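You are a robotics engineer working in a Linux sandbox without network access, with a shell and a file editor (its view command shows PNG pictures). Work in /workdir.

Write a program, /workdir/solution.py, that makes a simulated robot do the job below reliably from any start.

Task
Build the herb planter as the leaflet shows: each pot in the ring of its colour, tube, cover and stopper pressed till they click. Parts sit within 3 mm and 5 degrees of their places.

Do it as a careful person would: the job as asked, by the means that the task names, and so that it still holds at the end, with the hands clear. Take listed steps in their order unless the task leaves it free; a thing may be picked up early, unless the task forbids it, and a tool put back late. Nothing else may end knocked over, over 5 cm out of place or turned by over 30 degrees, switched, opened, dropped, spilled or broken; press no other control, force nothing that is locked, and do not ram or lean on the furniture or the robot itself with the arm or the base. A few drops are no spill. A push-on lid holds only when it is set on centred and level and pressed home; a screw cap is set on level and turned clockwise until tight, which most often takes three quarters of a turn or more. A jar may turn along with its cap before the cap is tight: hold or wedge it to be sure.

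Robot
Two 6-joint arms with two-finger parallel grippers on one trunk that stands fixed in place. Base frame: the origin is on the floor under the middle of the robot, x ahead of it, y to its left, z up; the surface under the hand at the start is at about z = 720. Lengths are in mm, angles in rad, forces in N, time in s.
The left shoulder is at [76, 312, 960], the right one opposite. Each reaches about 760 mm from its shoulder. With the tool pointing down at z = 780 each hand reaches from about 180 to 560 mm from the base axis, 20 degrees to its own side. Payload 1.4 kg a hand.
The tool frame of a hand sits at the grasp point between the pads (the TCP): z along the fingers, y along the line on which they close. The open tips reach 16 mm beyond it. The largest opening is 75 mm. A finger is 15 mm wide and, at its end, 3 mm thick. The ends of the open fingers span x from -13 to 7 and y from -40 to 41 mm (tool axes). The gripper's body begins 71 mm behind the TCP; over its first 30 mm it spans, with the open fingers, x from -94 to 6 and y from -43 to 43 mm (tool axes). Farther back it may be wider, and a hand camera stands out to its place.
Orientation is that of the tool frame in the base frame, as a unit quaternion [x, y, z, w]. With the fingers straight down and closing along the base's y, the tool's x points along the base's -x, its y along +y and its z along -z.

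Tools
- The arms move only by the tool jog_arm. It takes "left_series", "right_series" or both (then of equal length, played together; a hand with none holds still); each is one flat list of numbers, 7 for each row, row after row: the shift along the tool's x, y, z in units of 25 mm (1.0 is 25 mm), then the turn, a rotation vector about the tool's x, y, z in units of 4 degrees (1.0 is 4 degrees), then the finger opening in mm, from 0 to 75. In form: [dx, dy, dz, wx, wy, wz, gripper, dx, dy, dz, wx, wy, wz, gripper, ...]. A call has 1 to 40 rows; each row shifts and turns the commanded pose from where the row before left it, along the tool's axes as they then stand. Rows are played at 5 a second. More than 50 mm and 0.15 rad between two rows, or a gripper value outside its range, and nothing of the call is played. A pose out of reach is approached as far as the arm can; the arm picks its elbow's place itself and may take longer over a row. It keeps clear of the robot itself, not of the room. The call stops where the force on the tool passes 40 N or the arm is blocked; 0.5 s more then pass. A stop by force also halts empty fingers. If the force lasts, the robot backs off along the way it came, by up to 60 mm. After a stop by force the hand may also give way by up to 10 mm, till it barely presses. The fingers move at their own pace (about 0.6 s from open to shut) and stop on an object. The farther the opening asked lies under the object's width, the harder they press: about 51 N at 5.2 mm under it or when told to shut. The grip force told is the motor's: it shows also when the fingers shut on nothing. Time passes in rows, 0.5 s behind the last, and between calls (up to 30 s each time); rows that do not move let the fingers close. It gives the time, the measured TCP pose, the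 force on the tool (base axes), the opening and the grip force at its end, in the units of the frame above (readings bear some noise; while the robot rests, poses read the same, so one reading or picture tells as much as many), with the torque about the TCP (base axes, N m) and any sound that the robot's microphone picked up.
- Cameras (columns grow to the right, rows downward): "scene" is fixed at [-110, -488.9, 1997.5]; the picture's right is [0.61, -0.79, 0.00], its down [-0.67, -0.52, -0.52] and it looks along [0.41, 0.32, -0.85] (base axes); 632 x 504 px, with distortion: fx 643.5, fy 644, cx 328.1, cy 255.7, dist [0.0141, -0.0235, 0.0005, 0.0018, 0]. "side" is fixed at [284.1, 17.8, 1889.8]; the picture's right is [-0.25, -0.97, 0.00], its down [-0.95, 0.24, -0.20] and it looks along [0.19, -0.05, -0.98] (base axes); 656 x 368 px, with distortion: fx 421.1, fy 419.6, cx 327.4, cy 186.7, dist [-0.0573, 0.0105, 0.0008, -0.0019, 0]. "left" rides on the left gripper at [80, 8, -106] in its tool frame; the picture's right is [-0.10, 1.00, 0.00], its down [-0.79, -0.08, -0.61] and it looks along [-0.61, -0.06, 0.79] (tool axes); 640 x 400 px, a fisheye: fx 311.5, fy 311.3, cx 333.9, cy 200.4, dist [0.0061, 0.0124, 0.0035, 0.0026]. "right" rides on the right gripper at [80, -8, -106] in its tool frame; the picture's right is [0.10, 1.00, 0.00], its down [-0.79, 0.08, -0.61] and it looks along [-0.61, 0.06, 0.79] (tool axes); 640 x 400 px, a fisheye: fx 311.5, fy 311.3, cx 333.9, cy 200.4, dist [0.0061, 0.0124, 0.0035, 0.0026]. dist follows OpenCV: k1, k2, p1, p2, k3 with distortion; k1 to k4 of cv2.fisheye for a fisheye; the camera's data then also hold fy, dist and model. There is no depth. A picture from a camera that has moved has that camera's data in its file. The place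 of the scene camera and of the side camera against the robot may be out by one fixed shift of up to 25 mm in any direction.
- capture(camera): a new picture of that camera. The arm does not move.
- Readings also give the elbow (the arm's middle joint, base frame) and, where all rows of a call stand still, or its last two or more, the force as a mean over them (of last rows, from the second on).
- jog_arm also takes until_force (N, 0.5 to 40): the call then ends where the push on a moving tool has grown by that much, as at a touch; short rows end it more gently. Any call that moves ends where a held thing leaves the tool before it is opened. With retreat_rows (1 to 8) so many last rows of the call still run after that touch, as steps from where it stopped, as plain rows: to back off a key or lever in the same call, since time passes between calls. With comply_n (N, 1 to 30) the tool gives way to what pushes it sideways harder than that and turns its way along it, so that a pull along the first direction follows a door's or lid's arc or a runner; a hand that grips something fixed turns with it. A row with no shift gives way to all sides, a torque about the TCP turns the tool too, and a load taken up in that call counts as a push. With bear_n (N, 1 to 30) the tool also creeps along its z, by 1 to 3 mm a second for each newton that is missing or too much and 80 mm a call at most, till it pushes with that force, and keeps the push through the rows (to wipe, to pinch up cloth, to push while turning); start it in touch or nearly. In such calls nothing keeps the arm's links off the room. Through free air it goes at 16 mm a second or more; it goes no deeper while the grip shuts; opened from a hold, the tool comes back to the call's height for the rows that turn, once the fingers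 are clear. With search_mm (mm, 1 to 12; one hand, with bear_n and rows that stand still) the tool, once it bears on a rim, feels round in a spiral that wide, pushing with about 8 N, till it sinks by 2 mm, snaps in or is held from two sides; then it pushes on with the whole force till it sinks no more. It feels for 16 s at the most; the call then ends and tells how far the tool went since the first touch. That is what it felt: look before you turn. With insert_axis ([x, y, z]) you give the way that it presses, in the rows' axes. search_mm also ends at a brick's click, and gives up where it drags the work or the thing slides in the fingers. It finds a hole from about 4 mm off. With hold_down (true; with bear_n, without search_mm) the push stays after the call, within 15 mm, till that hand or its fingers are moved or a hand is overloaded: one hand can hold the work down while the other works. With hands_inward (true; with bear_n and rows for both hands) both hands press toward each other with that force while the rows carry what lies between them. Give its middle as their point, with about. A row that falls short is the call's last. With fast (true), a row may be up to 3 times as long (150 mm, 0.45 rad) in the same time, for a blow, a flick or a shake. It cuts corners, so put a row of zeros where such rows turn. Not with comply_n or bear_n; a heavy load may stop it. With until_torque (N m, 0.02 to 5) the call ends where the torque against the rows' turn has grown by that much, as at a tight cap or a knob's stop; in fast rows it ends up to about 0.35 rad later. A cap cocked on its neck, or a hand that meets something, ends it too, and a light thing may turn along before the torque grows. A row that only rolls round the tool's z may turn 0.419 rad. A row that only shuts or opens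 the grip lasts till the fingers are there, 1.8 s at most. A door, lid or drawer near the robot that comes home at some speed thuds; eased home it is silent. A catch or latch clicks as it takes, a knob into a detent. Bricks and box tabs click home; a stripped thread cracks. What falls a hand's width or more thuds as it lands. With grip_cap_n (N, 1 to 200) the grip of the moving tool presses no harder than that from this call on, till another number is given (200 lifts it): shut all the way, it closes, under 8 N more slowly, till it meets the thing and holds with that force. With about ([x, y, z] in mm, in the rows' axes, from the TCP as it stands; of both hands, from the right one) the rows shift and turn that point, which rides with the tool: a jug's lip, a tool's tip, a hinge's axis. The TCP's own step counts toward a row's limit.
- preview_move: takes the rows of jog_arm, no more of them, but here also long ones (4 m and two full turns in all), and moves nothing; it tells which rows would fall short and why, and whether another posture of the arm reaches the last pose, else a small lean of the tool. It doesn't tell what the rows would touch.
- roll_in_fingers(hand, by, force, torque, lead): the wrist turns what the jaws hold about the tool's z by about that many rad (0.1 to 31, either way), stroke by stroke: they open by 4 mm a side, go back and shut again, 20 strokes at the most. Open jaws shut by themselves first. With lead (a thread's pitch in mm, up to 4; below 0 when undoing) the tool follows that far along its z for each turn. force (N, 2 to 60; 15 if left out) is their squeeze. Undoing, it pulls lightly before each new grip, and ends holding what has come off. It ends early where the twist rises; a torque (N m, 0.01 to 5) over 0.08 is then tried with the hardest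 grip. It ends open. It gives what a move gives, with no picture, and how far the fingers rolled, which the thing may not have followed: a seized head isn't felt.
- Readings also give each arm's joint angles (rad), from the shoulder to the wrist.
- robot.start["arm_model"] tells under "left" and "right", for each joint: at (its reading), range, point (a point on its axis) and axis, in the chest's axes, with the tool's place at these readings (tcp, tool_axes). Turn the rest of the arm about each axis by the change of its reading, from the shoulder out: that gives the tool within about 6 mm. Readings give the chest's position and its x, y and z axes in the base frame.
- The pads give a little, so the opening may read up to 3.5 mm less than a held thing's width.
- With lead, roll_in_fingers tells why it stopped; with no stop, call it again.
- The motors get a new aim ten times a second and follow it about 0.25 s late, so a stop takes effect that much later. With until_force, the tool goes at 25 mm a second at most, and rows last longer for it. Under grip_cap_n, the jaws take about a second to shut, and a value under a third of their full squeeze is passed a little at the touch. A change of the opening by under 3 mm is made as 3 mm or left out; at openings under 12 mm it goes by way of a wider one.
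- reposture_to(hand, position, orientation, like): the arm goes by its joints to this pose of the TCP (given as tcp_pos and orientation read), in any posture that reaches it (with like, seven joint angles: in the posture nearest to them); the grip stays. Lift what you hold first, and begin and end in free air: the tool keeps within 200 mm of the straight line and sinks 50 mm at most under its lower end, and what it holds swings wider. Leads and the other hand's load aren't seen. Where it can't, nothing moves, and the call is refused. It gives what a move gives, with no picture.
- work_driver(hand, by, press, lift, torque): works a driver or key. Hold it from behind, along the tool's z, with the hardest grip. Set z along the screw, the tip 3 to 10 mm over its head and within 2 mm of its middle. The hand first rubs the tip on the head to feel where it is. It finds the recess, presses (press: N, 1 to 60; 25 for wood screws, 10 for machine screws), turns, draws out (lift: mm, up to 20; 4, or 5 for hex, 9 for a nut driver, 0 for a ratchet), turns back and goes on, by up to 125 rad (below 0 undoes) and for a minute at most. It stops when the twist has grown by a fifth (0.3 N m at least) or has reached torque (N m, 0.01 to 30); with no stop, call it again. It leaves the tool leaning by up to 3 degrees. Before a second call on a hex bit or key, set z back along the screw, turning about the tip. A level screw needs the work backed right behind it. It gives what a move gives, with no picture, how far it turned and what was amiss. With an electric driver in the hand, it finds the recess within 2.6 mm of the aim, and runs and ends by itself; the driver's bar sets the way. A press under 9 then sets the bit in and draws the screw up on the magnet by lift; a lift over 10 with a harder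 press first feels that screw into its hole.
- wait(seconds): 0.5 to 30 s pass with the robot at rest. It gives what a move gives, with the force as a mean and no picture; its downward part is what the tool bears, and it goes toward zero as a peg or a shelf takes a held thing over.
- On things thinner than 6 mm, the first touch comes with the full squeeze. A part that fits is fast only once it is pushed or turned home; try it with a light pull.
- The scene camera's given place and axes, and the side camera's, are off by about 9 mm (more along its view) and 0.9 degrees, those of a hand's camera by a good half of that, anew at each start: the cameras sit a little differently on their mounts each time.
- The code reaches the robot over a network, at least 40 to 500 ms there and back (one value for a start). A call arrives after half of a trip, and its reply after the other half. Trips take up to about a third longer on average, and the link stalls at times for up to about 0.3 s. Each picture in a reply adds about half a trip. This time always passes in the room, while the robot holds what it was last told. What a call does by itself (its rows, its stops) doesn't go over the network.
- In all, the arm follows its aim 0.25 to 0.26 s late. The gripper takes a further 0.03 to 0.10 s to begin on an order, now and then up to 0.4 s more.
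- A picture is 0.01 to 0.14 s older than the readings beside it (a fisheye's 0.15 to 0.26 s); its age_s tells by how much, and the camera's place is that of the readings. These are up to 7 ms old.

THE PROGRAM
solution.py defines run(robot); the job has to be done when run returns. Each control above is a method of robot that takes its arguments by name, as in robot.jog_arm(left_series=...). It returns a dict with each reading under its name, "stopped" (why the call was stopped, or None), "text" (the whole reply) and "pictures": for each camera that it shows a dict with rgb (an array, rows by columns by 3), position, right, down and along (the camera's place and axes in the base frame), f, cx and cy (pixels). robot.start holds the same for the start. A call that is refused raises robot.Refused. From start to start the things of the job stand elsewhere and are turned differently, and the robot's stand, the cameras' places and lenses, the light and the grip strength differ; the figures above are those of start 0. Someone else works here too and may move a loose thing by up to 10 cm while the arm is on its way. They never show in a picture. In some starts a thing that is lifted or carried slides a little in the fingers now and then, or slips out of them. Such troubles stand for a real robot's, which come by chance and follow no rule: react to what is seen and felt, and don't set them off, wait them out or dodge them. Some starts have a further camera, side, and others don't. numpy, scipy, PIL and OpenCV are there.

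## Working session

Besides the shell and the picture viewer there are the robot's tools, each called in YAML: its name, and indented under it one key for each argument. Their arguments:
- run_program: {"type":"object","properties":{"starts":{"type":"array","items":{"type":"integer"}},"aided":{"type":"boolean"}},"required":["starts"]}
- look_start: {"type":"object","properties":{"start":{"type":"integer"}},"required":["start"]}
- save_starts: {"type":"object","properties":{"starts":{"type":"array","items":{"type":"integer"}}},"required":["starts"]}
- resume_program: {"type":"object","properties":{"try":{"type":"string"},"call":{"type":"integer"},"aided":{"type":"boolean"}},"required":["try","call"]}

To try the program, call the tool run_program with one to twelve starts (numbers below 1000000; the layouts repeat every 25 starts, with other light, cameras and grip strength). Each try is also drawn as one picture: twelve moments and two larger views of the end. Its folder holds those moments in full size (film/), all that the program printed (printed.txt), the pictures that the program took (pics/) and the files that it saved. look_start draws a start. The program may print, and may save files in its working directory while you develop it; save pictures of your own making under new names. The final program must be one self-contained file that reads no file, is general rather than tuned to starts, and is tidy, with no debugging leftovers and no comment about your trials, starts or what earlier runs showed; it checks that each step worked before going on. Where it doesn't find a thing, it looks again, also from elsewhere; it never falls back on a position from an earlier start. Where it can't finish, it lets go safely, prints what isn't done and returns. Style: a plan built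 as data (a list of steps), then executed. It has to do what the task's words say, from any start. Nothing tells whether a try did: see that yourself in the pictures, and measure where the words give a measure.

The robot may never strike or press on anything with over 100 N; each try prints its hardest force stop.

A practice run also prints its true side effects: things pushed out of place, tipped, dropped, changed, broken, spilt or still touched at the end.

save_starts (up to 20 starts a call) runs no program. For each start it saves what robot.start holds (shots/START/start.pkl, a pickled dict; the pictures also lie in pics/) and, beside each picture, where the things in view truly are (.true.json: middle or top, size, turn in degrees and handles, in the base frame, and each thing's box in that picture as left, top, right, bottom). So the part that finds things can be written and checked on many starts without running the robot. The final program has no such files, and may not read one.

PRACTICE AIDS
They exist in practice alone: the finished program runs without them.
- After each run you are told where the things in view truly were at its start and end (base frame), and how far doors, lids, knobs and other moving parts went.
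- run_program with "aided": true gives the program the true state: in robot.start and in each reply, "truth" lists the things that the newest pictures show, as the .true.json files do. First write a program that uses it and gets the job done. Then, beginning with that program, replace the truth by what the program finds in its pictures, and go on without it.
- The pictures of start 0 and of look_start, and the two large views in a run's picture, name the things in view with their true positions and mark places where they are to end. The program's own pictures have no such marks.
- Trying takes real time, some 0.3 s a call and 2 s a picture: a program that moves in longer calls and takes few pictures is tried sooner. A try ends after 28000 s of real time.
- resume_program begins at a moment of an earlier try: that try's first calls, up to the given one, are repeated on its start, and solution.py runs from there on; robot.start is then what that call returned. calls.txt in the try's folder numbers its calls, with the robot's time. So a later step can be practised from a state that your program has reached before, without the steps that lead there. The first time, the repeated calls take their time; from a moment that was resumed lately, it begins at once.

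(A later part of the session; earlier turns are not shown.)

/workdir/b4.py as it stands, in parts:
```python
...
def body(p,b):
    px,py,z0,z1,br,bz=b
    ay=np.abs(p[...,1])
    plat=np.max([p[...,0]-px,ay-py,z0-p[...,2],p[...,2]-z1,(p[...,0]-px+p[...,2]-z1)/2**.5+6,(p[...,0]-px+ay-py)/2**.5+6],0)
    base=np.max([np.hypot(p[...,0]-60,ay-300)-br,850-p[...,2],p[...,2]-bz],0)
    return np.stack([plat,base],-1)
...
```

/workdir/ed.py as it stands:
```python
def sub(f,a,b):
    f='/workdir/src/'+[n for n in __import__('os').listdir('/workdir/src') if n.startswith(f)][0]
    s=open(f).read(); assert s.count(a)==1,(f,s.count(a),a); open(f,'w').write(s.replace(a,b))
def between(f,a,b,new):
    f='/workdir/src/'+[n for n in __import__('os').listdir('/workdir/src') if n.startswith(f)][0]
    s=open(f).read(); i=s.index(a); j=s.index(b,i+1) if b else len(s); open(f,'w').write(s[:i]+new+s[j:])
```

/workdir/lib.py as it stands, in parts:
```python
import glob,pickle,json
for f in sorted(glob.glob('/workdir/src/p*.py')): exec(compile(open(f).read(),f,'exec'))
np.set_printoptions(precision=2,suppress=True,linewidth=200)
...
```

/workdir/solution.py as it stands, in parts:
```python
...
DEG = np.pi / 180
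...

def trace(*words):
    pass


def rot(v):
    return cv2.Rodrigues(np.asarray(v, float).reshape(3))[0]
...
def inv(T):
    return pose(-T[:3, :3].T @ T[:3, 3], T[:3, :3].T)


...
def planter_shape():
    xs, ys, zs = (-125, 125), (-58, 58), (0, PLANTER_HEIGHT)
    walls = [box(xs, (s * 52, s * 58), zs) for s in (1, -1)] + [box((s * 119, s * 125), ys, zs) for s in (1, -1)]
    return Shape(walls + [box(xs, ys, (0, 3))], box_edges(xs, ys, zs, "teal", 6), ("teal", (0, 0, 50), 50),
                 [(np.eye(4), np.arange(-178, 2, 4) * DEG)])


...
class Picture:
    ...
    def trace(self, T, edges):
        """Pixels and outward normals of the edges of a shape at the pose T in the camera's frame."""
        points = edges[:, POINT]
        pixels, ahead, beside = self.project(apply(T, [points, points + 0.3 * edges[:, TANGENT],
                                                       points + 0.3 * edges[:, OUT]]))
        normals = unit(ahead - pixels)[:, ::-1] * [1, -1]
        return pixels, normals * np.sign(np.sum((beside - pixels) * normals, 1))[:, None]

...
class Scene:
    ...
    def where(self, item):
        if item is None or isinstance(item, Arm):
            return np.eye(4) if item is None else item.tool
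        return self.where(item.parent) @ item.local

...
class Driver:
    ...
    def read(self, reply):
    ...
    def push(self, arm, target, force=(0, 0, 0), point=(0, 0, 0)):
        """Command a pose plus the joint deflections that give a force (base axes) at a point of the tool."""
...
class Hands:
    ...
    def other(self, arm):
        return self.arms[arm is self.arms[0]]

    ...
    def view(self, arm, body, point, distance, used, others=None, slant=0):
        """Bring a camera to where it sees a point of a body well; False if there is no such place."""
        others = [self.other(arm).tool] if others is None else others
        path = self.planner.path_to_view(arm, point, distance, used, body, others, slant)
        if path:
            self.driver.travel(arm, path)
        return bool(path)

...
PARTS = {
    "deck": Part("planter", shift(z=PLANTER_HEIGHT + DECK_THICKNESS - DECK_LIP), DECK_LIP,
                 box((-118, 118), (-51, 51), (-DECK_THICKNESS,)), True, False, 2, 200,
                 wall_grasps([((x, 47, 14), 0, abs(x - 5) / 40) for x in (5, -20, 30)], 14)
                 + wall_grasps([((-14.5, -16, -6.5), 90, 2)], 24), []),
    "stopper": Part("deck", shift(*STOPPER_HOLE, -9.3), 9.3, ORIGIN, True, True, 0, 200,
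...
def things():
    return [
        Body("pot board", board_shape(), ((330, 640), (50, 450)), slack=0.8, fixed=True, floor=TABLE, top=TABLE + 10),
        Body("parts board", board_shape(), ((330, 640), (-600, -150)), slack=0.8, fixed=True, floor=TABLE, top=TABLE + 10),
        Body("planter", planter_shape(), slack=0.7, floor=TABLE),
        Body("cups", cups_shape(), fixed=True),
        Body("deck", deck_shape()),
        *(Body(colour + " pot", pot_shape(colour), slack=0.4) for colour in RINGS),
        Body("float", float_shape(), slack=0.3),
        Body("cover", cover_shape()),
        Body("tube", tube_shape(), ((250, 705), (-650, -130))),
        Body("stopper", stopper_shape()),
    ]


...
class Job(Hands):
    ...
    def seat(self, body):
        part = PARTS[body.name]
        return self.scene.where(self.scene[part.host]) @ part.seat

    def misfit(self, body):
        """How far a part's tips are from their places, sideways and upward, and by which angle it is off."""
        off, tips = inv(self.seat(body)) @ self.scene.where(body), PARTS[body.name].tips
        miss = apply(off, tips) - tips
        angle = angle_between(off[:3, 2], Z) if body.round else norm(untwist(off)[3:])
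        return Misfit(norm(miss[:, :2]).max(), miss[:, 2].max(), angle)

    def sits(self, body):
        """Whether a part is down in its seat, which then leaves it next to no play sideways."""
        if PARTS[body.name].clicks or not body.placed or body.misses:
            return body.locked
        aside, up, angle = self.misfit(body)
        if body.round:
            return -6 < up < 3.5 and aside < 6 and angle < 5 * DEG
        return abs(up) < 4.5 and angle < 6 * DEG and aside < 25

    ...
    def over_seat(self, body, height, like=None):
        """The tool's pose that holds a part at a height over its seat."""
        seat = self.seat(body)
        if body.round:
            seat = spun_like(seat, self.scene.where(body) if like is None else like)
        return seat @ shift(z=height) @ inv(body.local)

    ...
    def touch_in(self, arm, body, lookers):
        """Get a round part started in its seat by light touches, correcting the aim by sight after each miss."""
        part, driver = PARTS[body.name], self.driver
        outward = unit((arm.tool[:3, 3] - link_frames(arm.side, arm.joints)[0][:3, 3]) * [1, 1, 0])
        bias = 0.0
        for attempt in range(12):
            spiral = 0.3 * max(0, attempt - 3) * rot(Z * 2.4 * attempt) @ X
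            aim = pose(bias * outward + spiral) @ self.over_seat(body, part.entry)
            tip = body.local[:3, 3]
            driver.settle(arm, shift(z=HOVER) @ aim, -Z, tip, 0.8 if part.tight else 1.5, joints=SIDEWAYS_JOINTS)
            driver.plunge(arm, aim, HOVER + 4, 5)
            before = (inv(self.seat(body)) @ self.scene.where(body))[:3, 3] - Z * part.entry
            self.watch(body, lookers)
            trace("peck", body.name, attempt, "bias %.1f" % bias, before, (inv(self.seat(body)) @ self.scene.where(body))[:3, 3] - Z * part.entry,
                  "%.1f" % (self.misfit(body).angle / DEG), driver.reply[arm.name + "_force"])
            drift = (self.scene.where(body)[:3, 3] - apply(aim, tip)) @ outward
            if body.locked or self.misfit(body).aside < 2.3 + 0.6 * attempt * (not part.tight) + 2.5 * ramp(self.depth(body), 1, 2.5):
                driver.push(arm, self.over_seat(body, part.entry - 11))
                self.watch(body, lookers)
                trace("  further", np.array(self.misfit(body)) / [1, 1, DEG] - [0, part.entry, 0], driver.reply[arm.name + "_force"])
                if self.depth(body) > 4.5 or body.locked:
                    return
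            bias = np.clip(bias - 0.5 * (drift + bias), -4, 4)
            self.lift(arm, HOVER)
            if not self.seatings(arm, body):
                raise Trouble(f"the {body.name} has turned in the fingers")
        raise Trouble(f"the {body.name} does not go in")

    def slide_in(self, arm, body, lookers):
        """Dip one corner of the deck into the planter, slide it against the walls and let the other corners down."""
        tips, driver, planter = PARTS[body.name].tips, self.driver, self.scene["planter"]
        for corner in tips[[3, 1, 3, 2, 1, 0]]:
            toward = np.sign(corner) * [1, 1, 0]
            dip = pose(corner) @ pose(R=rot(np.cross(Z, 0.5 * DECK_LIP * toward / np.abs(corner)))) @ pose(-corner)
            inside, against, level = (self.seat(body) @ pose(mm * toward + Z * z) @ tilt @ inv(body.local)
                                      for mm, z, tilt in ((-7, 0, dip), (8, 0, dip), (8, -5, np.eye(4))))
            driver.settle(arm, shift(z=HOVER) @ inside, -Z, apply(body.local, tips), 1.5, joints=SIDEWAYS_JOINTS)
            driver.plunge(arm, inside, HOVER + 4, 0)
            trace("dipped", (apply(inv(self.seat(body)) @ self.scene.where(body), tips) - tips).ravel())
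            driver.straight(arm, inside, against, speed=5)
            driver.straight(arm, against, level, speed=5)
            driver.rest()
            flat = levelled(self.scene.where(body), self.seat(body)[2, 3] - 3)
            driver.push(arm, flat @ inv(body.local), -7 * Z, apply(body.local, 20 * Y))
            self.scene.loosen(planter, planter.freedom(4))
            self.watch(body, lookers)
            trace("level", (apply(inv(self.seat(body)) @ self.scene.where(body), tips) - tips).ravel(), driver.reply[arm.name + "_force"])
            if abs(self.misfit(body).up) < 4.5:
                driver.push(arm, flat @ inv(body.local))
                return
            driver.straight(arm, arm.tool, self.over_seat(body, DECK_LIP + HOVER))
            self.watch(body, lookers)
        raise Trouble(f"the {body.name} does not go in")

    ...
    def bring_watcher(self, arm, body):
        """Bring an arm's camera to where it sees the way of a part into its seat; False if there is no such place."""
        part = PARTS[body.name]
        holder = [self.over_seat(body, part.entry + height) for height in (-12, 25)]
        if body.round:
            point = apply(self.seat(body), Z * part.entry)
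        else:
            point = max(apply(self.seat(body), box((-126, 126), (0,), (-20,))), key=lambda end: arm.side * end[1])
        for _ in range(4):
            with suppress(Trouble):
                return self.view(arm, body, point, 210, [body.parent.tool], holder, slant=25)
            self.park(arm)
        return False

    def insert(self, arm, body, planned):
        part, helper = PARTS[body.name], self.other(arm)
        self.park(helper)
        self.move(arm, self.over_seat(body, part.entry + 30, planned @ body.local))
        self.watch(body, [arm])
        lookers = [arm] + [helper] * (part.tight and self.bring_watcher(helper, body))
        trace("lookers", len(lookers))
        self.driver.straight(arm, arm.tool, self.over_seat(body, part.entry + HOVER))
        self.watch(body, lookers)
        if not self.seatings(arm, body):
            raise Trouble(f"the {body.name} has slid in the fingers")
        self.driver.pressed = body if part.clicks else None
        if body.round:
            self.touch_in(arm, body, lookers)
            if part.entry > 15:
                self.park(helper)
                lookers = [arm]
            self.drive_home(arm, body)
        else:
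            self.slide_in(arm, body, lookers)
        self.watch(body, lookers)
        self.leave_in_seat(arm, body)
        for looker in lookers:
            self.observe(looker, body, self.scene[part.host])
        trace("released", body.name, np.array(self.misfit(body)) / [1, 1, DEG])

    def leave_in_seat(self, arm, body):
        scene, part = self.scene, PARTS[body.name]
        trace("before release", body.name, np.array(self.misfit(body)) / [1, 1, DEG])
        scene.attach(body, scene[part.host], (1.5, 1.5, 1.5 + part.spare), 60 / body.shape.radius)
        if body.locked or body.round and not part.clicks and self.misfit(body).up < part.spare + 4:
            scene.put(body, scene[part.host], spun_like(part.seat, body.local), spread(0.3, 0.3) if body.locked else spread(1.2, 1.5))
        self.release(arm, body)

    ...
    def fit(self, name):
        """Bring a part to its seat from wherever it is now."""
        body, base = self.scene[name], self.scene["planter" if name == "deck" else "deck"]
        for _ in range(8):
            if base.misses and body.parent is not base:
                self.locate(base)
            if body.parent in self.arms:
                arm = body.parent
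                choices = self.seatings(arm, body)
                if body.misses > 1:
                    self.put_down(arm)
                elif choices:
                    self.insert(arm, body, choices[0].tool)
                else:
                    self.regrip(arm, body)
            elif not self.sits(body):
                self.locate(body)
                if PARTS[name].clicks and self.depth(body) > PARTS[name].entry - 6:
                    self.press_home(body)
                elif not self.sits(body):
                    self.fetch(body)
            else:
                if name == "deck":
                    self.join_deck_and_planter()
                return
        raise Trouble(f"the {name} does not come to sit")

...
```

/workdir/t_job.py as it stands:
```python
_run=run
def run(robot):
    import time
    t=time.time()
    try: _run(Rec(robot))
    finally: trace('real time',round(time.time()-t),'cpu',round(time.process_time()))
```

```bash
cd /workdir && export OMP_NUM_THREADS=1 && cat build.py && python - <<'EOF'
from ed import *
sub('p8','planter_shape(), slack=0.7','planter_shape(), slack=1.4')
sub('p8','''            if abs(self.misfit(body).up) < 4.5:
                driver.push(arm, flat @ inv(body.local))''','''            if abs(self.misfit(body).up) < 6:
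                driver.push(arm, flat @ inv(body.local))''')
sub('p8','return abs(up) < 4.5 and angle < 6 * DEG and aside < 25','return abs(up) < 5 and angle < 6 * DEG and aside < 25')
sub('p8','''        part = PARTS[body.name]
        holder = [self.over_seat(body, part.entry + height) for height in (-12, 25)]
''','''        part, other = PARTS[body.name], self.other(arm)
        holder = [self.over_seat(body, part.entry + height) for height in (-12, 25)] if body.parent is other else None
''')
sub('p8','return self.view(arm, body, point, 210, [body.parent.tool], holder, slant=25)','return self.view(arm, body, point, 210, [other.tool], holder, slant=25)')
sub('p8','''        self.leave_in_seat(arm, body)
        for looker in lookers:
''','''        self.leave_in_seat(arm, body)
        if not body.round:
            self.bring_watcher(arm, body)
        for looker in lookers:
''')
sub('p8','''        body, base = self.scene[name], self.scene["planter" if name == "deck" else "deck"]
        for _ in range(8):''','''        body, base = self.scene[name], self.scene["planter" if name == "deck" else "deck"]
        for _ in range(12):''')
sub('p8','''            before = (inv(self.seat(body)) @ self.scene.where(body))[:3, 3] - Z * part.entry
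''','')
sub('p8','"bias %.1f" % bias, before, ','"bias %.1f" % bias, ')
EOF
cat > build.py <<'EOF'
# build.py [dev files]: with dev files keep the tracing; without, make the final file
import sys,glob,ast
src=''.join(open(f).read() for f in sorted(glob.glob('/workdir/src/p*.py')))
if len(sys.argv)>1:
    src+='\n'+'\n'.join(open(f).read() for f in sys.argv[1:])
else:
    lines=src.split('\n'); drop=set()
    for node in ast.walk(ast.parse(src)):
        if isinstance(node,ast.Expr) and isinstance(node.value,ast.Call) and getattr(node.value.func,'id','')=='trace':
            drop|=set(range(node.lineno-1,node.end_lineno))
        if isinstance(node,ast.If) and len(node.body)==1 and not node.orelse and isinstance(node.body[0],ast.Expr) and getattr(getattr(node.body[0].value,'func',0),'id','')=='trace':
            drop|=set(range(node.lineno-1,node.end_lineno))
    src='\n'.join(l for i,l in enumerate(lines) if i not in drop).replace('def trace(*words):\n    pass\n\n\n','')
    ast.parse(src)
open('/workdir/solution.py','w').write(src)
EOF
python build.py && grep -n "trace\|_tb" solution.py; wc solution.py; python -m pyflakes solution.py 2>&1 | head; awk 'length>135' solution.py | wc -l
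```

```text
import sys,glob
s=''.join(open(f).read() for f in sorted(glob.glob('/workdir/src/p*.py')))
for extra in sys.argv[1:]: s+='\n'+open('/workdir/'+extra).read()
open('/workdir/solution.py','w').write(s.rstrip('\n')+'\n')
522:    def trace(self, T, edges):
595:        pixels, normals = self.trace(T, edges)
627:            pixels, normals = self.trace(T, edges)
938:                    score = picture.match(picture.project(points), picture.trace(T, edges)[1], edges[:, COLOUR], gap, hidden)
  2314  14387 119060 solution.py
python3.13: No module named pyflakes
7
```

```bash
cd /workdir && export OMP_NUM_THREADS=1 && cat > lint.py <<'EOF'
# unused names and undefined names in solution.py
import ast,builtins,re,collections
src=open('/workdir/solution.py').read(); tree=ast.parse(src)
words=collections.Counter(re.findall(r'[A-Za-z_]\w*',src))
defined=set()
for n in ast.walk(tree):
    if isinstance(n,(ast.FunctionDef,ast.ClassDef)):
        defined.add(n.name)
        if words[n.name]==1 and not n.name.startswith('__'): print('unused def',n.name)
    if isinstance(n,ast.Name) and isinstance(n.ctx,ast.Store):
        defined.add(n.id)
        if words[n.id]==1: print('unused name',n.id,n.lineno)
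    if isinstance(n,ast.arg): defined.add(n.arg)
    if isinstance(n,ast.alias):
        defined.add(n.asname or n.name)
        if words[n.asname or n.name]==1: print('unused import',n.name)
    if isinstance(n,ast.ExceptHandler) and n.name: defined.add(n.name)
    if isinstance(n,ast.FunctionDef):
        st={x.id for x in ast.walk(n) if isinstance(x,ast.Name) and isinstance(x.ctx,ast.Store)}|{a.arg for a in n.args.args}
        ld={x.id for x in ast.walk(n) if isinstance(x,ast.Name) and isinstance(x.ctx,ast.Load)}
        for v in st-ld-{'_','self'}: print('unused local',n.name,v)
for n in ast.walk(tree):
    if isinstance(n,ast.Name) and isinstance(n.ctx,ast.Load) and n.id not in defined and not hasattr(builtins,n.id): print('undefined',n.id,n.lineno)
for i,l in enumerate(src.split('\n'),1):
    if len(l)>132: print('long',i,len(l))
EOF
python build.py && python lint.py; python build.py rec.py t_job.py && tail -5 solution.py; grep -n "slack=1.4\|if not body.round:" src/p8_job.py
```

```text
long 1284 137
long 1309 134
long 1324 138
long 1330 141
long 1367 135
long 1696 138
long 1707 141
long 1753 136
long 2020 134
long 2067 134
long 2119 142
long 2184 134
def run(robot):
    import time
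    t=time.time()
    try: _run(Rec(robot))
    finally: trace('real time',round(time.time()-t),'cpu',round(time.process_time()))
36:        Body("planter", planter_shape(), slack=1.4, floor=TABLE),
459:        if not body.round:
```

```bash
cd /workdir && export OMP_NUM_THREADS=1 && python build.py rec.py t_job.py && wc -l solution.py src/* && ls runs | tail -12 && cat build.py && cat sm.py && cat st.py
```

```text
  2395 solution.py
   186 src/p1_geom.py
   283 src/p2_shapes.py
   180 src/p3_vision.py
   360 src/p4_scene.py
   163 src/p5_arm.py
   258 src/p6_plan.py
   313 src/p7_hands.py
   559 src/p8_job.py
    45 src/p9_run.py
  4742 total
032_start13
033_start13
034_start13
035_start27
036_start13
036_start27
036_start30
036_start33
036_start38
036_start44
036_start5
036_start52
# build.py [dev files]: with dev files keep the tracing; without, make the final file
import sys,glob,ast
src=''.join(open(f).read() for f in sorted(glob.glob('/workdir/src/p*.py')))
if len(sys.argv)>1:
    src+='\n'+'\n'.join(open(f).read() for f in sys.argv[1:])
else:
    lines=src.split('\n'); drop=set()
    for node in ast.walk(ast.parse(src)):
        if isinstance(node,ast.Expr) and isinstance(node.value,ast.Call) and getattr(node.value.func,'id','')=='trace':
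            drop|=set(range(node.lineno-1,node.end_lineno))
        if isinstance(node,ast.If) and len(node.body)==1 and not node.orelse and isinstance(node.body[0],ast.Expr) and getattr(getattr(node.body[0].value,'func',0),'id','')=='trace':
            drop|=set(range(node.lineno-1,node.end_lineno))
    src='\n'.join(l for i,l in enumerate(lines) if i not in drop).replace('def trace(*words):\n    pass\n\n\n','')
    ast.parse(src)
open('/workdir/solution.py','w').write(src)
# sm.py RUN... : one-line-per-step summary
import sys,re,glob
for run in [r for a in sys.argv[1:] for r in sorted(glob.glob('/workdir/runs/'+a+('*' if '_' not in a else '')))]:
    out=[];cur=[];p=0;lv=0
    for l in open(run+'/trace.txt'):
        m=re.match(r'\[(\d+)\] (\S+) ?(.*)',l)
        if not m:
            if 'Error' in l: cur.append('EXC '+l.strip()[:80])
            continue
        n,k,r=m.groups()
        if k=='peck': p+=1
        elif k=='level': lv+=1
        elif k=='fetch': cur.append('f'+re.search(r'(left|right)',r)[1][0])
        elif k=='meeting': cur.append('H')
        elif k=='press': cur.append('P'+r.split()[1])
        elif k=='lookers' and r=='1' and len(out)<7: cur.append('noW')
        elif k=='heard/stopped' and not r.startswith('snap None') and "['snap'] None" not in r: cur.append('<%s %s>'%(n,'left tool' if 'left the tool' in r else r[:50]))
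        elif k=='TROUBLE': cur.append('!%s:%s'%(n,r[r.rindex('the '):][4:34].strip() if 'the ' in r else r))
        elif k=='DONE':
            w=r.split(); name={'find':'find','draw':'draw','lay':'deck','take':'end','check':'chk'}.get(w[0],w[2] if len(w)>2 else r)
            out.append('%s@%s %s%s'%(name,n,' '.join(cur),' p%d'%(p+lv) if p+lv else '')); cur=[];p=lv=0
        elif k=='real': out.append(' '.join(cur)+r)
    print(run.split('/')[-1],' | '.join(o.strip() for o in out))
# st.py RUN... : why calls were stopped
import pickle,sys,glob,re
for run in [r for a in sys.argv[1:] for r in sorted(glob.glob('/workdir/runs/'+a+('*' if '_' not in a else '')))]:
    f=open(run+'/calls.pkl','rb'); i=-1
    try:
        while True:
            k,a,r=pickle.load(f); i+=1; t=r.get('text','')
            m=re.search(r'(left|right) hand out of reach.*?\((.*?)\)',t)
            if k!='start' and (m or r.get('stopped')):
                h='left' if 'left_series' in a else 'right'
                print(run[-11:],i,h,len(a.get(h+'_series',[]))//7,r.get('stopped') or '',m[2] if m else '',[round(x) for x in r[h+'_tcp_pos']],r[h+'_joint angles'])
    except EOFError: pass
```

run_program:
  starts: [30,25,28,32,46,43,36,47]
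  aided: true

```text
start 30: the program ran to its end; ended at 1114 s after 785 calls; force stops 0; side effects: none; picture: runs/037_start30/film.png
truly, at the start (base frame, mm): teal planter middle [546.0, -6.0, 755.0], turned -84.0 degrees; planter deck middle [368.0, -274.0, 751.0], turned -93.0 degrees; basil pot middle [568.0, 169.0, 778.0], turned 94.0 degrees; purple basil pot middle [309.0, 219.0, 777.0], turned 119.0 degrees; oregano pot middle [347.0, 360.0, 776.0], turned -122.0 degrees; level float middle [516.0, -329.0, 779.0], turned -89.0 degrees; gauge tube middle [616.0, -408.0, 740.0], turned -87.0 degrees; gauge cover middle [509.0, -402.0, 747.0], turned -55.0 degrees; filler stopper middle [539.0, 369.0, 741.0], turned -150.0 degrees; herb pot board middle [455.0, 290.0, 725.0], turned -90.0 degrees; planter parts board middle [436.0, -321.0, 734.0], turned -89.0 degrees; red towel middle [499.0, 552.0, 742.0], its own corners [[456.0, 447.0, 746.0], [588.0, 487.0, 723.0], [509.0, 514.0, 780.0], [400.0, 659.0, 723.0]], 19% lying open
truly, at the end (base frame, mm): teal planter middle [395.0, 13.0, 755.0], turned -90.0 degrees; planter deck middle [394.0, 14.0, 803.0], turned -90.0 degrees; basil pot middle [377.0, 61.0, 800.0], turned -17.0 degrees; purple basil pot middle [378.0, -6.0, 799.0], turned 0.0 degrees; oregano pot middle [377.0, -72.0, 798.0], turned -168.0 degrees; level float middle [416.0, 113.0, 790.0], turned -36.0 degrees; gauge tube middle [416.0, 114.0, 780.0], turned 2.0 degrees; gauge cover middle [416.0, 114.0, 838.0], turned 93.0 degrees; filler stopper middle [366.0, 114.0, 800.0], turned -74.0 degrees; planter parts board middle [435.0, -321.0, 734.0], turned -89.0 degrees; herb pot board middle [455.0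, 290.0, 725.0], turned -90.0 degrees; red towel middle [499.0, 552.0, 742.0], its own corners [[456.0, 447.0, 746.0], [588.0, 487.0, 723.0], [509.0, 514.0, 780.0], [400.0, 659.0, 723.0]], 19% lying open
draw the planter near: the grip on the planter failed
The planter is built.

start 25: the program ran to its end; ended at 1166 s after 809 calls; force stops 0; side effects: none; picture: runs/037_start25/film.png
truly, at the start (base frame, mm): teal planter middle [594.0, -75.0, 755.0], turned -95.0 degrees; planter deck middle [403.0, -327.0, 751.0], turned -91.0 degrees; basil pot middle [580.0, 196.0, 778.0], turned 60.0 degrees; purple basil pot middle [450.0, 159.0, 777.0], turned -12.0 degrees; oregano pot middle [486.0, 312.0, 776.0], turned -16.0 degrees; level float middle [591.0, -370.0, 779.0], turned -90.0 degrees; gauge tube middle [498.0, -276.0, 745.0], turned -33.0 degrees; gauge cover middle [543.0, -402.0, 747.0], turned 162.0 degrees; filler stopper middle [342.0, 112.0, 741.0], turned 136.0 degrees; planter parts board middle [511.0, -359.0, 734.0], turned -90.0 degrees; herb pot board middle [488.0, 240.0, 725.0], turned -88.0 degrees
truly, at the end (base frame, mm): teal planter middle [375.0, -62.0, 755.0], turned -91.0 degrees; planter deck middle [375.0, -62.0, 803.0], turned -91.0 degrees; basil pot middle [360.0, -13.0, 800.0], turned 87.0 degrees; purple basil pot middle [359.0, -81.0, 799.0], turned -77.0 degrees; oregano pot middle [358.0, -148.0, 798.0], turned -95.0 degrees; level float middle [399.0, 37.0, 790.0], turned -45.0 degrees; gauge tube middle [399.0, 38.0, 780.0], turned 134.0 degrees; gauge cover middle [399.0, 38.0, 838.0], turned 57.0 degrees; filler stopper middle [349.0, 39.0, 800.0], turned -122.0 degrees; planter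 parts board middle [511.0, -359.0, 734.0], turned -90.0 degrees; red towel middle [549.0, 502.0, 742.0], its own corners [[506.0, 397.0, 746.0], [638.0, 437.0, 723.0], [559.0, 464.0, 780.0], [450.0, 609.0, 723.0]], 19% lying open; herb pot board middle [488.0, 240.0, 725.0], turned -88.0 degrees
The planter is built.

start 28: the program ran to its end; ended at 1192 s after 727 calls; force stops 0; side effects: none; picture: runs/037_start28/film.png
truly, at the start (base frame, mm): teal planter middle [565.0, 0.0, 755.0], turned -90.0 degrees; planter deck middle [349.0, -377.0, 751.0], turned -128.0 degrees; basil pot middle [528.0, 302.0, 778.0], turned 72.0 degrees; purple basil pot middle [394.0, 229.0, 777.0], turned -99.0 degrees; oregano pot middle [624.0, 295.0, 776.0], turned 91.0 degrees; level float middle [515.0, -314.0, 779.0], turned -96.0 degrees; gauge tube middle [535.0, -366.0, 745.0], turned -107.0 degrees; gauge cover middle [416.0, -175.0, 747.0], turned -14.0 degrees; filler stopper middle [571.0, 194.0, 741.0], turned -81.0 degrees; red towel middle [499.0, 552.0, 742.0], its own corners [[456.0, 447.0, 746.0], [588.0, 487.0, 723.0], [509.0, 514.0, 780.0], [400.0, 659.0, 723.0]], 19% lying open; planter parts board middle [436.0, -296.0, 734.0], turned -96.0 degrees; herb pot board middle [471.0, 282.0, 725.0], turned -88.0 degrees
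truly, at the end (base frame, mm): teal planter middle [390.0, -2.0, 755.0], turned -92.0 degrees; planter deck middle [389.0, -2.0, 803.0], turned -92.0 degrees; basil pot middle [375.0, 47.0, 800.0], turned 117.0 degrees; purple basil pot middle [372.0, -20.0, 799.0], turned 169.0 degrees; oregano pot middle [371.0, -87.0, 798.0], turned 115.0 degrees; level float middle [414.0, 98.0, 790.0], turned -57.0 degrees; gauge tube middle [414.0, 98.0, 780.0], turned 64.0 degrees; gauge cover middle [414.0, 98.0, 838.0], turned -168.0 degrees; filler stopper middle [364.0, 99.0, 800.0], turned -53.0 degrees; planter parts board middle [436.0, -296.0, 734.0], turned -96.0 degrees; herb pot board middle [471.0, 282.0, 725.0], turned -88.0 degrees; red towel middle [499.0, 552.0, 742.0], its own corners [[456.0, 447.0, 746.0], [588.0, 487.0, 723.0], [509.0, 514.0, 780.0], [400.0, 659.0, 723.0]], 19% lying open
press the stopper in: the deck is not where it was
The planter is built.

start 32: the program ran to its end; ended at 1071 s after 773 calls; force stops 0; side effects: none; picture: runs/037_start32/film.png
truly, at the start (base frame, mm): teal planter middle [515.0, -50.0, 755.0], turned -90.0 degrees; planter deck middle [290.0, -383.0, 751.0], turned -91.0 degrees; basil pot middle [526.0, 211.0, 778.0], turned -68.0 degrees; purple basil pot middle [393.0, 179.0, 777.0], turned -94.0 degrees; oregano pot middle [554.0, 131.0, 776.0], turned 97.0 degrees; level float middle [486.0, -364.0, 779.0], turned -91.0 degrees; gauge tube middle [388.0, -386.0, 745.0], turned 35.0 degrees; gauge cover middle [447.0, -297.0, 747.0], turned -96.0 degrees; filler stopper middle [382.0, 249.0, 741.0], turned -53.0 degrees; red towel middle [449.0, 502.0, 742.0], its own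 corners [[406.0, 397.0, 746.0], [538.0, 437.0, 723.0], [459.0, 464.0, 780.0], [350.0, 610.0, 723.0]], 19% lying open; planter parts board middle [406.0, -352.0, 734.0], turned -91.0 degrees; herb pot board middle [418.0, 233.0, 725.0], turned -89.0 degrees
truly, at the end (base frame, mm): teal planter middle [375.0, -50.0, 755.0], turned -91.0 degrees; planter deck middle [376.0, -50.0, 803.0], turned -91.0 degrees; basil pot middle [361.0, -2.0, 800.0], turned -171.0 degrees; purple basil pot middle [360.0, -69.0, 799.0], turned -170.0 degrees; oregano pot middle [359.0, -136.0, 798.0], turned 55.0 degrees; level float middle [399.0, 50.0, 790.0], turned -6.0 degrees; gauge tube middle [399.0, 50.0, 780.0], turned 103.0 degrees; gauge cover middle [399.0, 50.0, 838.0], turned -165.0 degrees; filler stopper middle [349.0, 51.0, 800.0], turned 96.0 degrees; planter parts board middle [406.0, -352.0, 734.0], turned -91.0 degrees; red towel middle [449.0, 502.0, 742.0], its own corners [[406.0, 397.0, 746.0], [538.0, 437.0, 723.0], [459.0, 464.0, 780.0], [350.0, 610.0, 723.0]], 19% lying open; herb pot board middle [418.0, 233.0, 725.0], turned -89.0 degrees
The planter is built.

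start 46: the program ran to its end; ended at 1189 s after 898 calls; force stops 0; side effects: none; picture: runs/037_start46/film.png
truly, at the start (base frame, mm): teal planter middle [591.0, 34.0, 755.0], turned -8.0 degrees; planter deck middle [469.0, -378.0, 751.0], turned -94.0 degrees; basil pot middle [506.0, 262.0, 778.0], turned 139.0 degrees; purple basil pot middle [548.0, 176.0, 777.0], turned 77.0 degrees; oregano pot middle [391.0, 153.0, 776.0], turned -43.0 degrees; level float middle [628.0, -399.0, 779.0], turned -94.0 degrees; gauge tube middle [671.0, -372.0, 745.0], turned -10.0 degrees; gauge cover middle [564.0, -343.0, 747.0], turned 45.0 degrees; filler stopper middle [415.0, 348.0, 741.0], turned 67.0 degrees; herb pot board middle [525.0, 281.0, 725.0], turned -88.0 degrees; planter parts board middle [549.0, -383.0, 734.0], turned -94.0 degrees
truly, at the end (base frame, mm): teal planter middle [416.0, -53.0, 755.0], turned 88.0 degrees; planter deck middle [416.0, -52.0, 803.0], turned -92.0 degrees; basil pot middle [402.0, -3.0, 800.0], turned 111.0 degrees; purple basil pot middle [399.0, -70.0, 799.0], turned 44.0 degrees; oregano pot middle [396.0, -137.0, 798.0], turned -93.0 degrees; level float middle [442.0, 47.0, 790.0], turned -80.0 degrees; gauge tube middle [442.0, 47.0, 780.0], turned -46.0 degrees; gauge cover middle [442.0, 47.0, 838.0], turned -88.0 degrees; filler stopper middle [392.0, 49.0, 800.0], turned -143.0 degrees; planter parts board middle [549.0, -383.0, 734.0], turned -94.0 degrees; herb pot board middle [525.0, 281.0, 725.0], turned -88.0 degrees; red towel middle [599.0, 552.0, 742.0], its own corners [[556.0, 447.0, 746.0], [688.0, 487.0, 723.0], [609.0, 514.0, 780.0], [500.0, 659.0, 723.0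]], 19% lying open
set the orange pot in its ring: the left arm was stopped on its way
The planter is built.

start 43: the program ran to its end; ended at 1053 s after 774 calls; force stops 0; side effects: none; picture: runs/037_start43/film.png
truly, at the start (base frame, mm): teal planter middle [546.0, -13.0, 755.0], turned -90.0 degrees; planter deck middle [341.0, -218.0, 751.0], turned -84.0 degrees; basil pot middle [406.0, 285.0, 778.0], turned -14.0 degrees; purple basil pot middle [372.0, 175.0, 777.0], turned -104.0 degrees; oregano pot middle [404.0, 372.0, 776.0], turned -18.0 degrees; level float middle [535.0, -300.0, 779.0], turned -90.0 degrees; gauge tube middle [433.0, -404.0, 745.0], turned 120.0 degrees; gauge cover middle [465.0, -263.0, 747.0], turned 151.0 degrees; filler stopper middle [588.0, 322.0, 741.0], turned -114.0 degrees; herb pot board middle [451.0, 278.0, 725.0], turned -90.0 degrees; planter parts board middle [455.0, -290.0, 734.0], turned -90.0 degrees; red towel middle [499.0, 552.0, 742.0], its own corners [[456.0, 447.0, 746.0], [588.0, 487.0, 723.0], [509.0, 514.0, 780.0], [400.0, 659.0, 723.0]], 19% lying open
truly, at the end (base frame, mm): teal planter middle [371.0, -9.0, 755.0], turned -90.0 degrees; planter deck middle [372.0, -10.0, 803.0], turned -90.0 degrees; basil pot middle [356.0, 38.0, 800.0], turned -29.0 degrees; purple basil pot middle [357.0, -29.0, 799.0], turned -49.0 degrees; oregano pot middle [357.0, -97.0, 798.0], turned -79.0 degrees; gauge tube middle [393.0, 90.0, 780.0], turned 29.0 degrees; gauge cover middle [393.0, 90.0, 838.0], turned 58.0 degrees; filler stopper middle [343.0, 90.0, 800.0], turned -157.0 degrees; herb pot board middle [451.0, 278.0, 725.0], turned -90.0 degrees; planter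 parts board middle [455.0, -290.0, 734.0], turned -90.0 degrees; red towel middle [499.0, 552.0, 742.0], its own corners [[456.0, 447.0, 746.0], [588.0, 487.0, 723.0], [509.0, 514.0, 780.0], [400.0, 659.0, 723.0]], 19% lying open
set the yellow pot in its ring: the left arm was stopped on its way
The planter is built.

start 36: the program ran to its end; ended at 1694 s after 1032 calls; force stops 0; side effects: none; picture: runs/037_start36/film.png
truly, at the start (base frame, mm): teal planter middle [515.0, -12.0, 755.0], turned -89.0 degrees; planter deck middle [351.0, -325.0, 751.0], turned -80.0 degrees; basil pot middle [687.0, 237.0, 747.0], turned 80.0 degrees; purple basil pot middle [547.0, 213.0, 777.0], turned 85.0 degrees; oregano pot middle [391.0, 108.0, 746.0], turned -166.0 degrees; level float middle [524.0, -320.0, 779.0], turned -85.0 degrees; gauge tube middle [535.0, -368.0, 745.0], turned -46.0 degrees; gauge cover middle [590.0, -379.0, 747.0], turned 144.0 degrees; filler stopper middle [531.0, 329.0, 741.0], turned -93.0 degrees; herb pot board middle [455.0, 290.0, 725.0], turned -90.0 degrees; planter parts board middle [444.0, -318.0, 734.0], turned -85.0 degrees; red towel middle [499.0, 552.0, 742.0], its own corners [[456.0, 447.0, 746.0], [588.0, 487.0, 723.0], [509.0, 514.0, 780.0], [400.0, 659.0, 723.0]], 19% lying open
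truly, at the end (base frame, mm): teal planter middle [405.0, -25.0, 755.0], turned -97.0 degrees; planter deck middle [405.0, -25.0, 803.0], turned -97.0 degrees; basil pot middle [395.0, 24.0, 800.0], turned 7.0 degrees; purple basil pot middle [387.0, -43.0, 799.0], turned 50.0 degrees; oregano pot middle [379.0, -109.0, 798.0], turned -168.0 degrees; level float middle [439.0, 71.0, 790.0], turned -62.0 degrees; gauge tube middle [439.0, 71.0, 780.0], turned 97.0 degrees; gauge cover middle [439.0, 71.0, 838.0], turned 110.0 degrees; filler stopper middle [389.0, 77.0, 800.0], turned 95.0 degrees; planter parts board middle [444.0, -318.0, 734.0], turned -85.0 degrees; herb pot board middle [455.0, 290.0, 725.0], turned -90.0 degrees; red towel middle [499.0, 552.0, 742.0], its own corners [[456.0, 447.0, 746.0], [588.0, 487.0, 723.0], [509.0, 514.0, 780.0], [400.0, 659.0, 723.0]], 19% lying open
draw the planter near: the planter is not before the fingers
press the tube in: the cover is not between the fingers
The planter is built.

start 47: the program ran to its end; ended at 1022 s after 691 calls; force stops 0; side effects: none; picture: runs/037_start47/film.png
truly, at the start (base frame, mm): teal planter middle [562.0, -2.0, 755.0], turned -89.0 degrees; planter deck middle [380.0, -307.0, 751.0], turned -89.0 degrees; basil pot middle [507.0, 253.0, 778.0], turned -180.0 degrees; purple basil pot middle [430.0, 175.0, 777.0], turned -171.0 degrees; oregano pot middle [384.0, 280.0, 776.0], turned 88.0 degrees; level float middle [540.0, -315.0, 779.0], turned -89.0 degrees; gauge tube middle [570.0, -178.0, 745.0], turned 112.0 degrees; gauge cover middle [476.0, -184.0, 747.0], turned -4.0 degrees; filler stopper middle [571.0, 300.0, 741.0], turned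 -180.0 degrees; herb pot board middle [455.0, 290.0, 725.0], turned -90.0 degrees; planter parts board middle [460.0, -306.0, 734.0], turned -89.0 degrees; red towel middle [499.0, 552.0, 742.0], its own corners [[456.0, 447.0, 746.0], [588.0, 487.0, 723.0], [509.0, 514.0, 780.0], [400.0, 659.0, 723.0]], 19% lying open
truly, at the end (base frame, mm): teal planter middle [375.0, -10.0, 755.0], turned -91.0 degrees; planter deck middle [376.0, -9.0, 803.0], turned -91.0 degrees; basil pot middle [361.0, 39.0, 800.0], turned 86.0 degrees; purple basil pot middle [360.0, -29.0, 799.0], turned 80.0 degrees; oregano pot middle [357.0, -95.0, 798.0], turned -7.0 degrees; level float middle [401.0, 91.0, 790.0], turned -54.0 degrees; gauge tube middle [400.0, 90.0, 780.0], turned 92.0 degrees; gauge cover middle [400.0, 90.0, 838.0], turned -89.0 degrees; filler stopper middle [350.0, 91.0, 800.0], turned 137.0 degrees; planter parts board middle [460.0, -306.0, 734.0], turned -89.0 degrees; herb pot board middle [455.0, 290.0, 725.0], turned -90.0 degrees; red towel middle [499.0, 552.0, 742.0], its own corners [[456.0, 447.0, 746.0], [588.0, 487.0, 723.0], [509.0, 514.0, 780.0], [400.0, 659.0, 723.0]], 19% lying open
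draw the planter near: the planter is not before the fingers
The planter is built.
```

```bash
cd /workdir && python sm.py 037 && python st.py 037 && cat runs/037_start43/printed.txt | tail -5
```

```text
037_start25 find@41 | draw@93 | deck@195 fr p3 | stopper@302 fl p4 | tube@412 fr H p2 | float@480 fr p1 | chk@488 | cover@609 fr H p4 | chk@618 | orange@672 fl p1 | purple@720 fl p1 | yellow@775 fl p1 | chk@784 | chk@808 | end@809 | time 1293 cpu 104
037_start28 find@42 | draw@77 | deck@139 fr p1 | stopper@209 fl !205:deck is not where it was p2 | tube@334 fr H p2 | float@410 fr p1 | chk@418 | cover@534 fr H p3 | chk@543 | orange@590 fl p1 | purple@640 fl p1 | yellow@691 fl p1 | chk@700 | chk@726 | end@727 | time 1246 cpu 110
037_start30 find@42 | draw@143 !95:planter failed | deck@213 fr p1 | stopper@285 fl p2 | tube@416 fr H p1 | float@479 fr p1 | chk@488 | cover@592 fr H p2 | chk@601 | orange@651 fl p1 | purple@700 fl p1 | yellow@751 fl p1 | chk@759 | chk@784 | end@785 | time 1161 cpu 102
037_start32 find@42 | draw@75 | deck@139 fr p1 | stopper@219 fl p2 | tube@365 fr fr H p1 | float@434 fr p1 | chk@442 | cover@564 fr H p4 | chk@573 | orange@626 fl p1 | purple@680 fl p1 | yellow@737 fl p1 | chk@746 | chk@772 | end@773 | time 1177 cpu 113
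037_start36 find@42 | draw@168 !128:fingers | deck@232 fr p1 | stopper@323 fl p1 | tube@553 !358:fingers H fr H p1 | float@625 fr p2 | chk@633 | cover@714 fl p2 | chk@723 | orange@843 fl fl p1 | purple@899 fl p1 | yellow@997 fl H p1 | chk@1005 | chk@1031 | end@1032 | time 1643 cpu 145
037_start43 find@42 | draw@115 | deck@150  p1 | stopper@229 fl p2 | tube@336 fr H p2 | float@398 fr p2 | chk@406 | cover@522 fr H p2 | chk@531 | orange@578 fl p1 | purple@657 fl H p1 | yellow@738 fl <685 left tool> !686:left arm was stopped on its wa fl p1 | chk@747 | chk@773 | end@774 | time 1219 cpu 117
037_start46 find@42 | draw@104 | deck@238 fr p4 | stopper@314 fl p2 | tube@461 fr H p3 | float@535 fr p2 | chk@543 | cover@653 fr H p2 | chk@662 | orange@744 fl <690 left tool> !691:left arm was stopped on its wa fl p1 | purple@807 fl p1 | yellow@864 fl p1 | chk@873 | chk@897 | end@898 | time 1275 cpu 102
037_start47 find@42 | draw@93 !55:fingers | deck@150 fr p1 | stopper@213 fl p1 | tube@316 fr H p1 | float@388 fr p2 | chk@396 | cover@500 fr H p2 | chk@509 | orange@559 fl p1 | purple@607 fl p1 | yellow@655 fl p1 | chk@664 | chk@690 | end@691 | time 1112 cpu 106
037_start43 685 left 6 stopped in row 6 (left hand): the held thing left the tool; the commanded pose is now the measured one  [396, 365, 842] [-0.209, 0.365, 0.0, 1.941, 0.656, 1.674, 0.567]
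037_start46 690 left 7 stopped in row 7 (left hand): the held thing left the tool; the commanded pose is now the measured one  [505, 262, 850] [0.096, 0.654, 0.0, 1.466, 0.744, 1.67, 0.278]
set the yellow pot in its ring: the left arm was stopped on its way
The planter is built.
```

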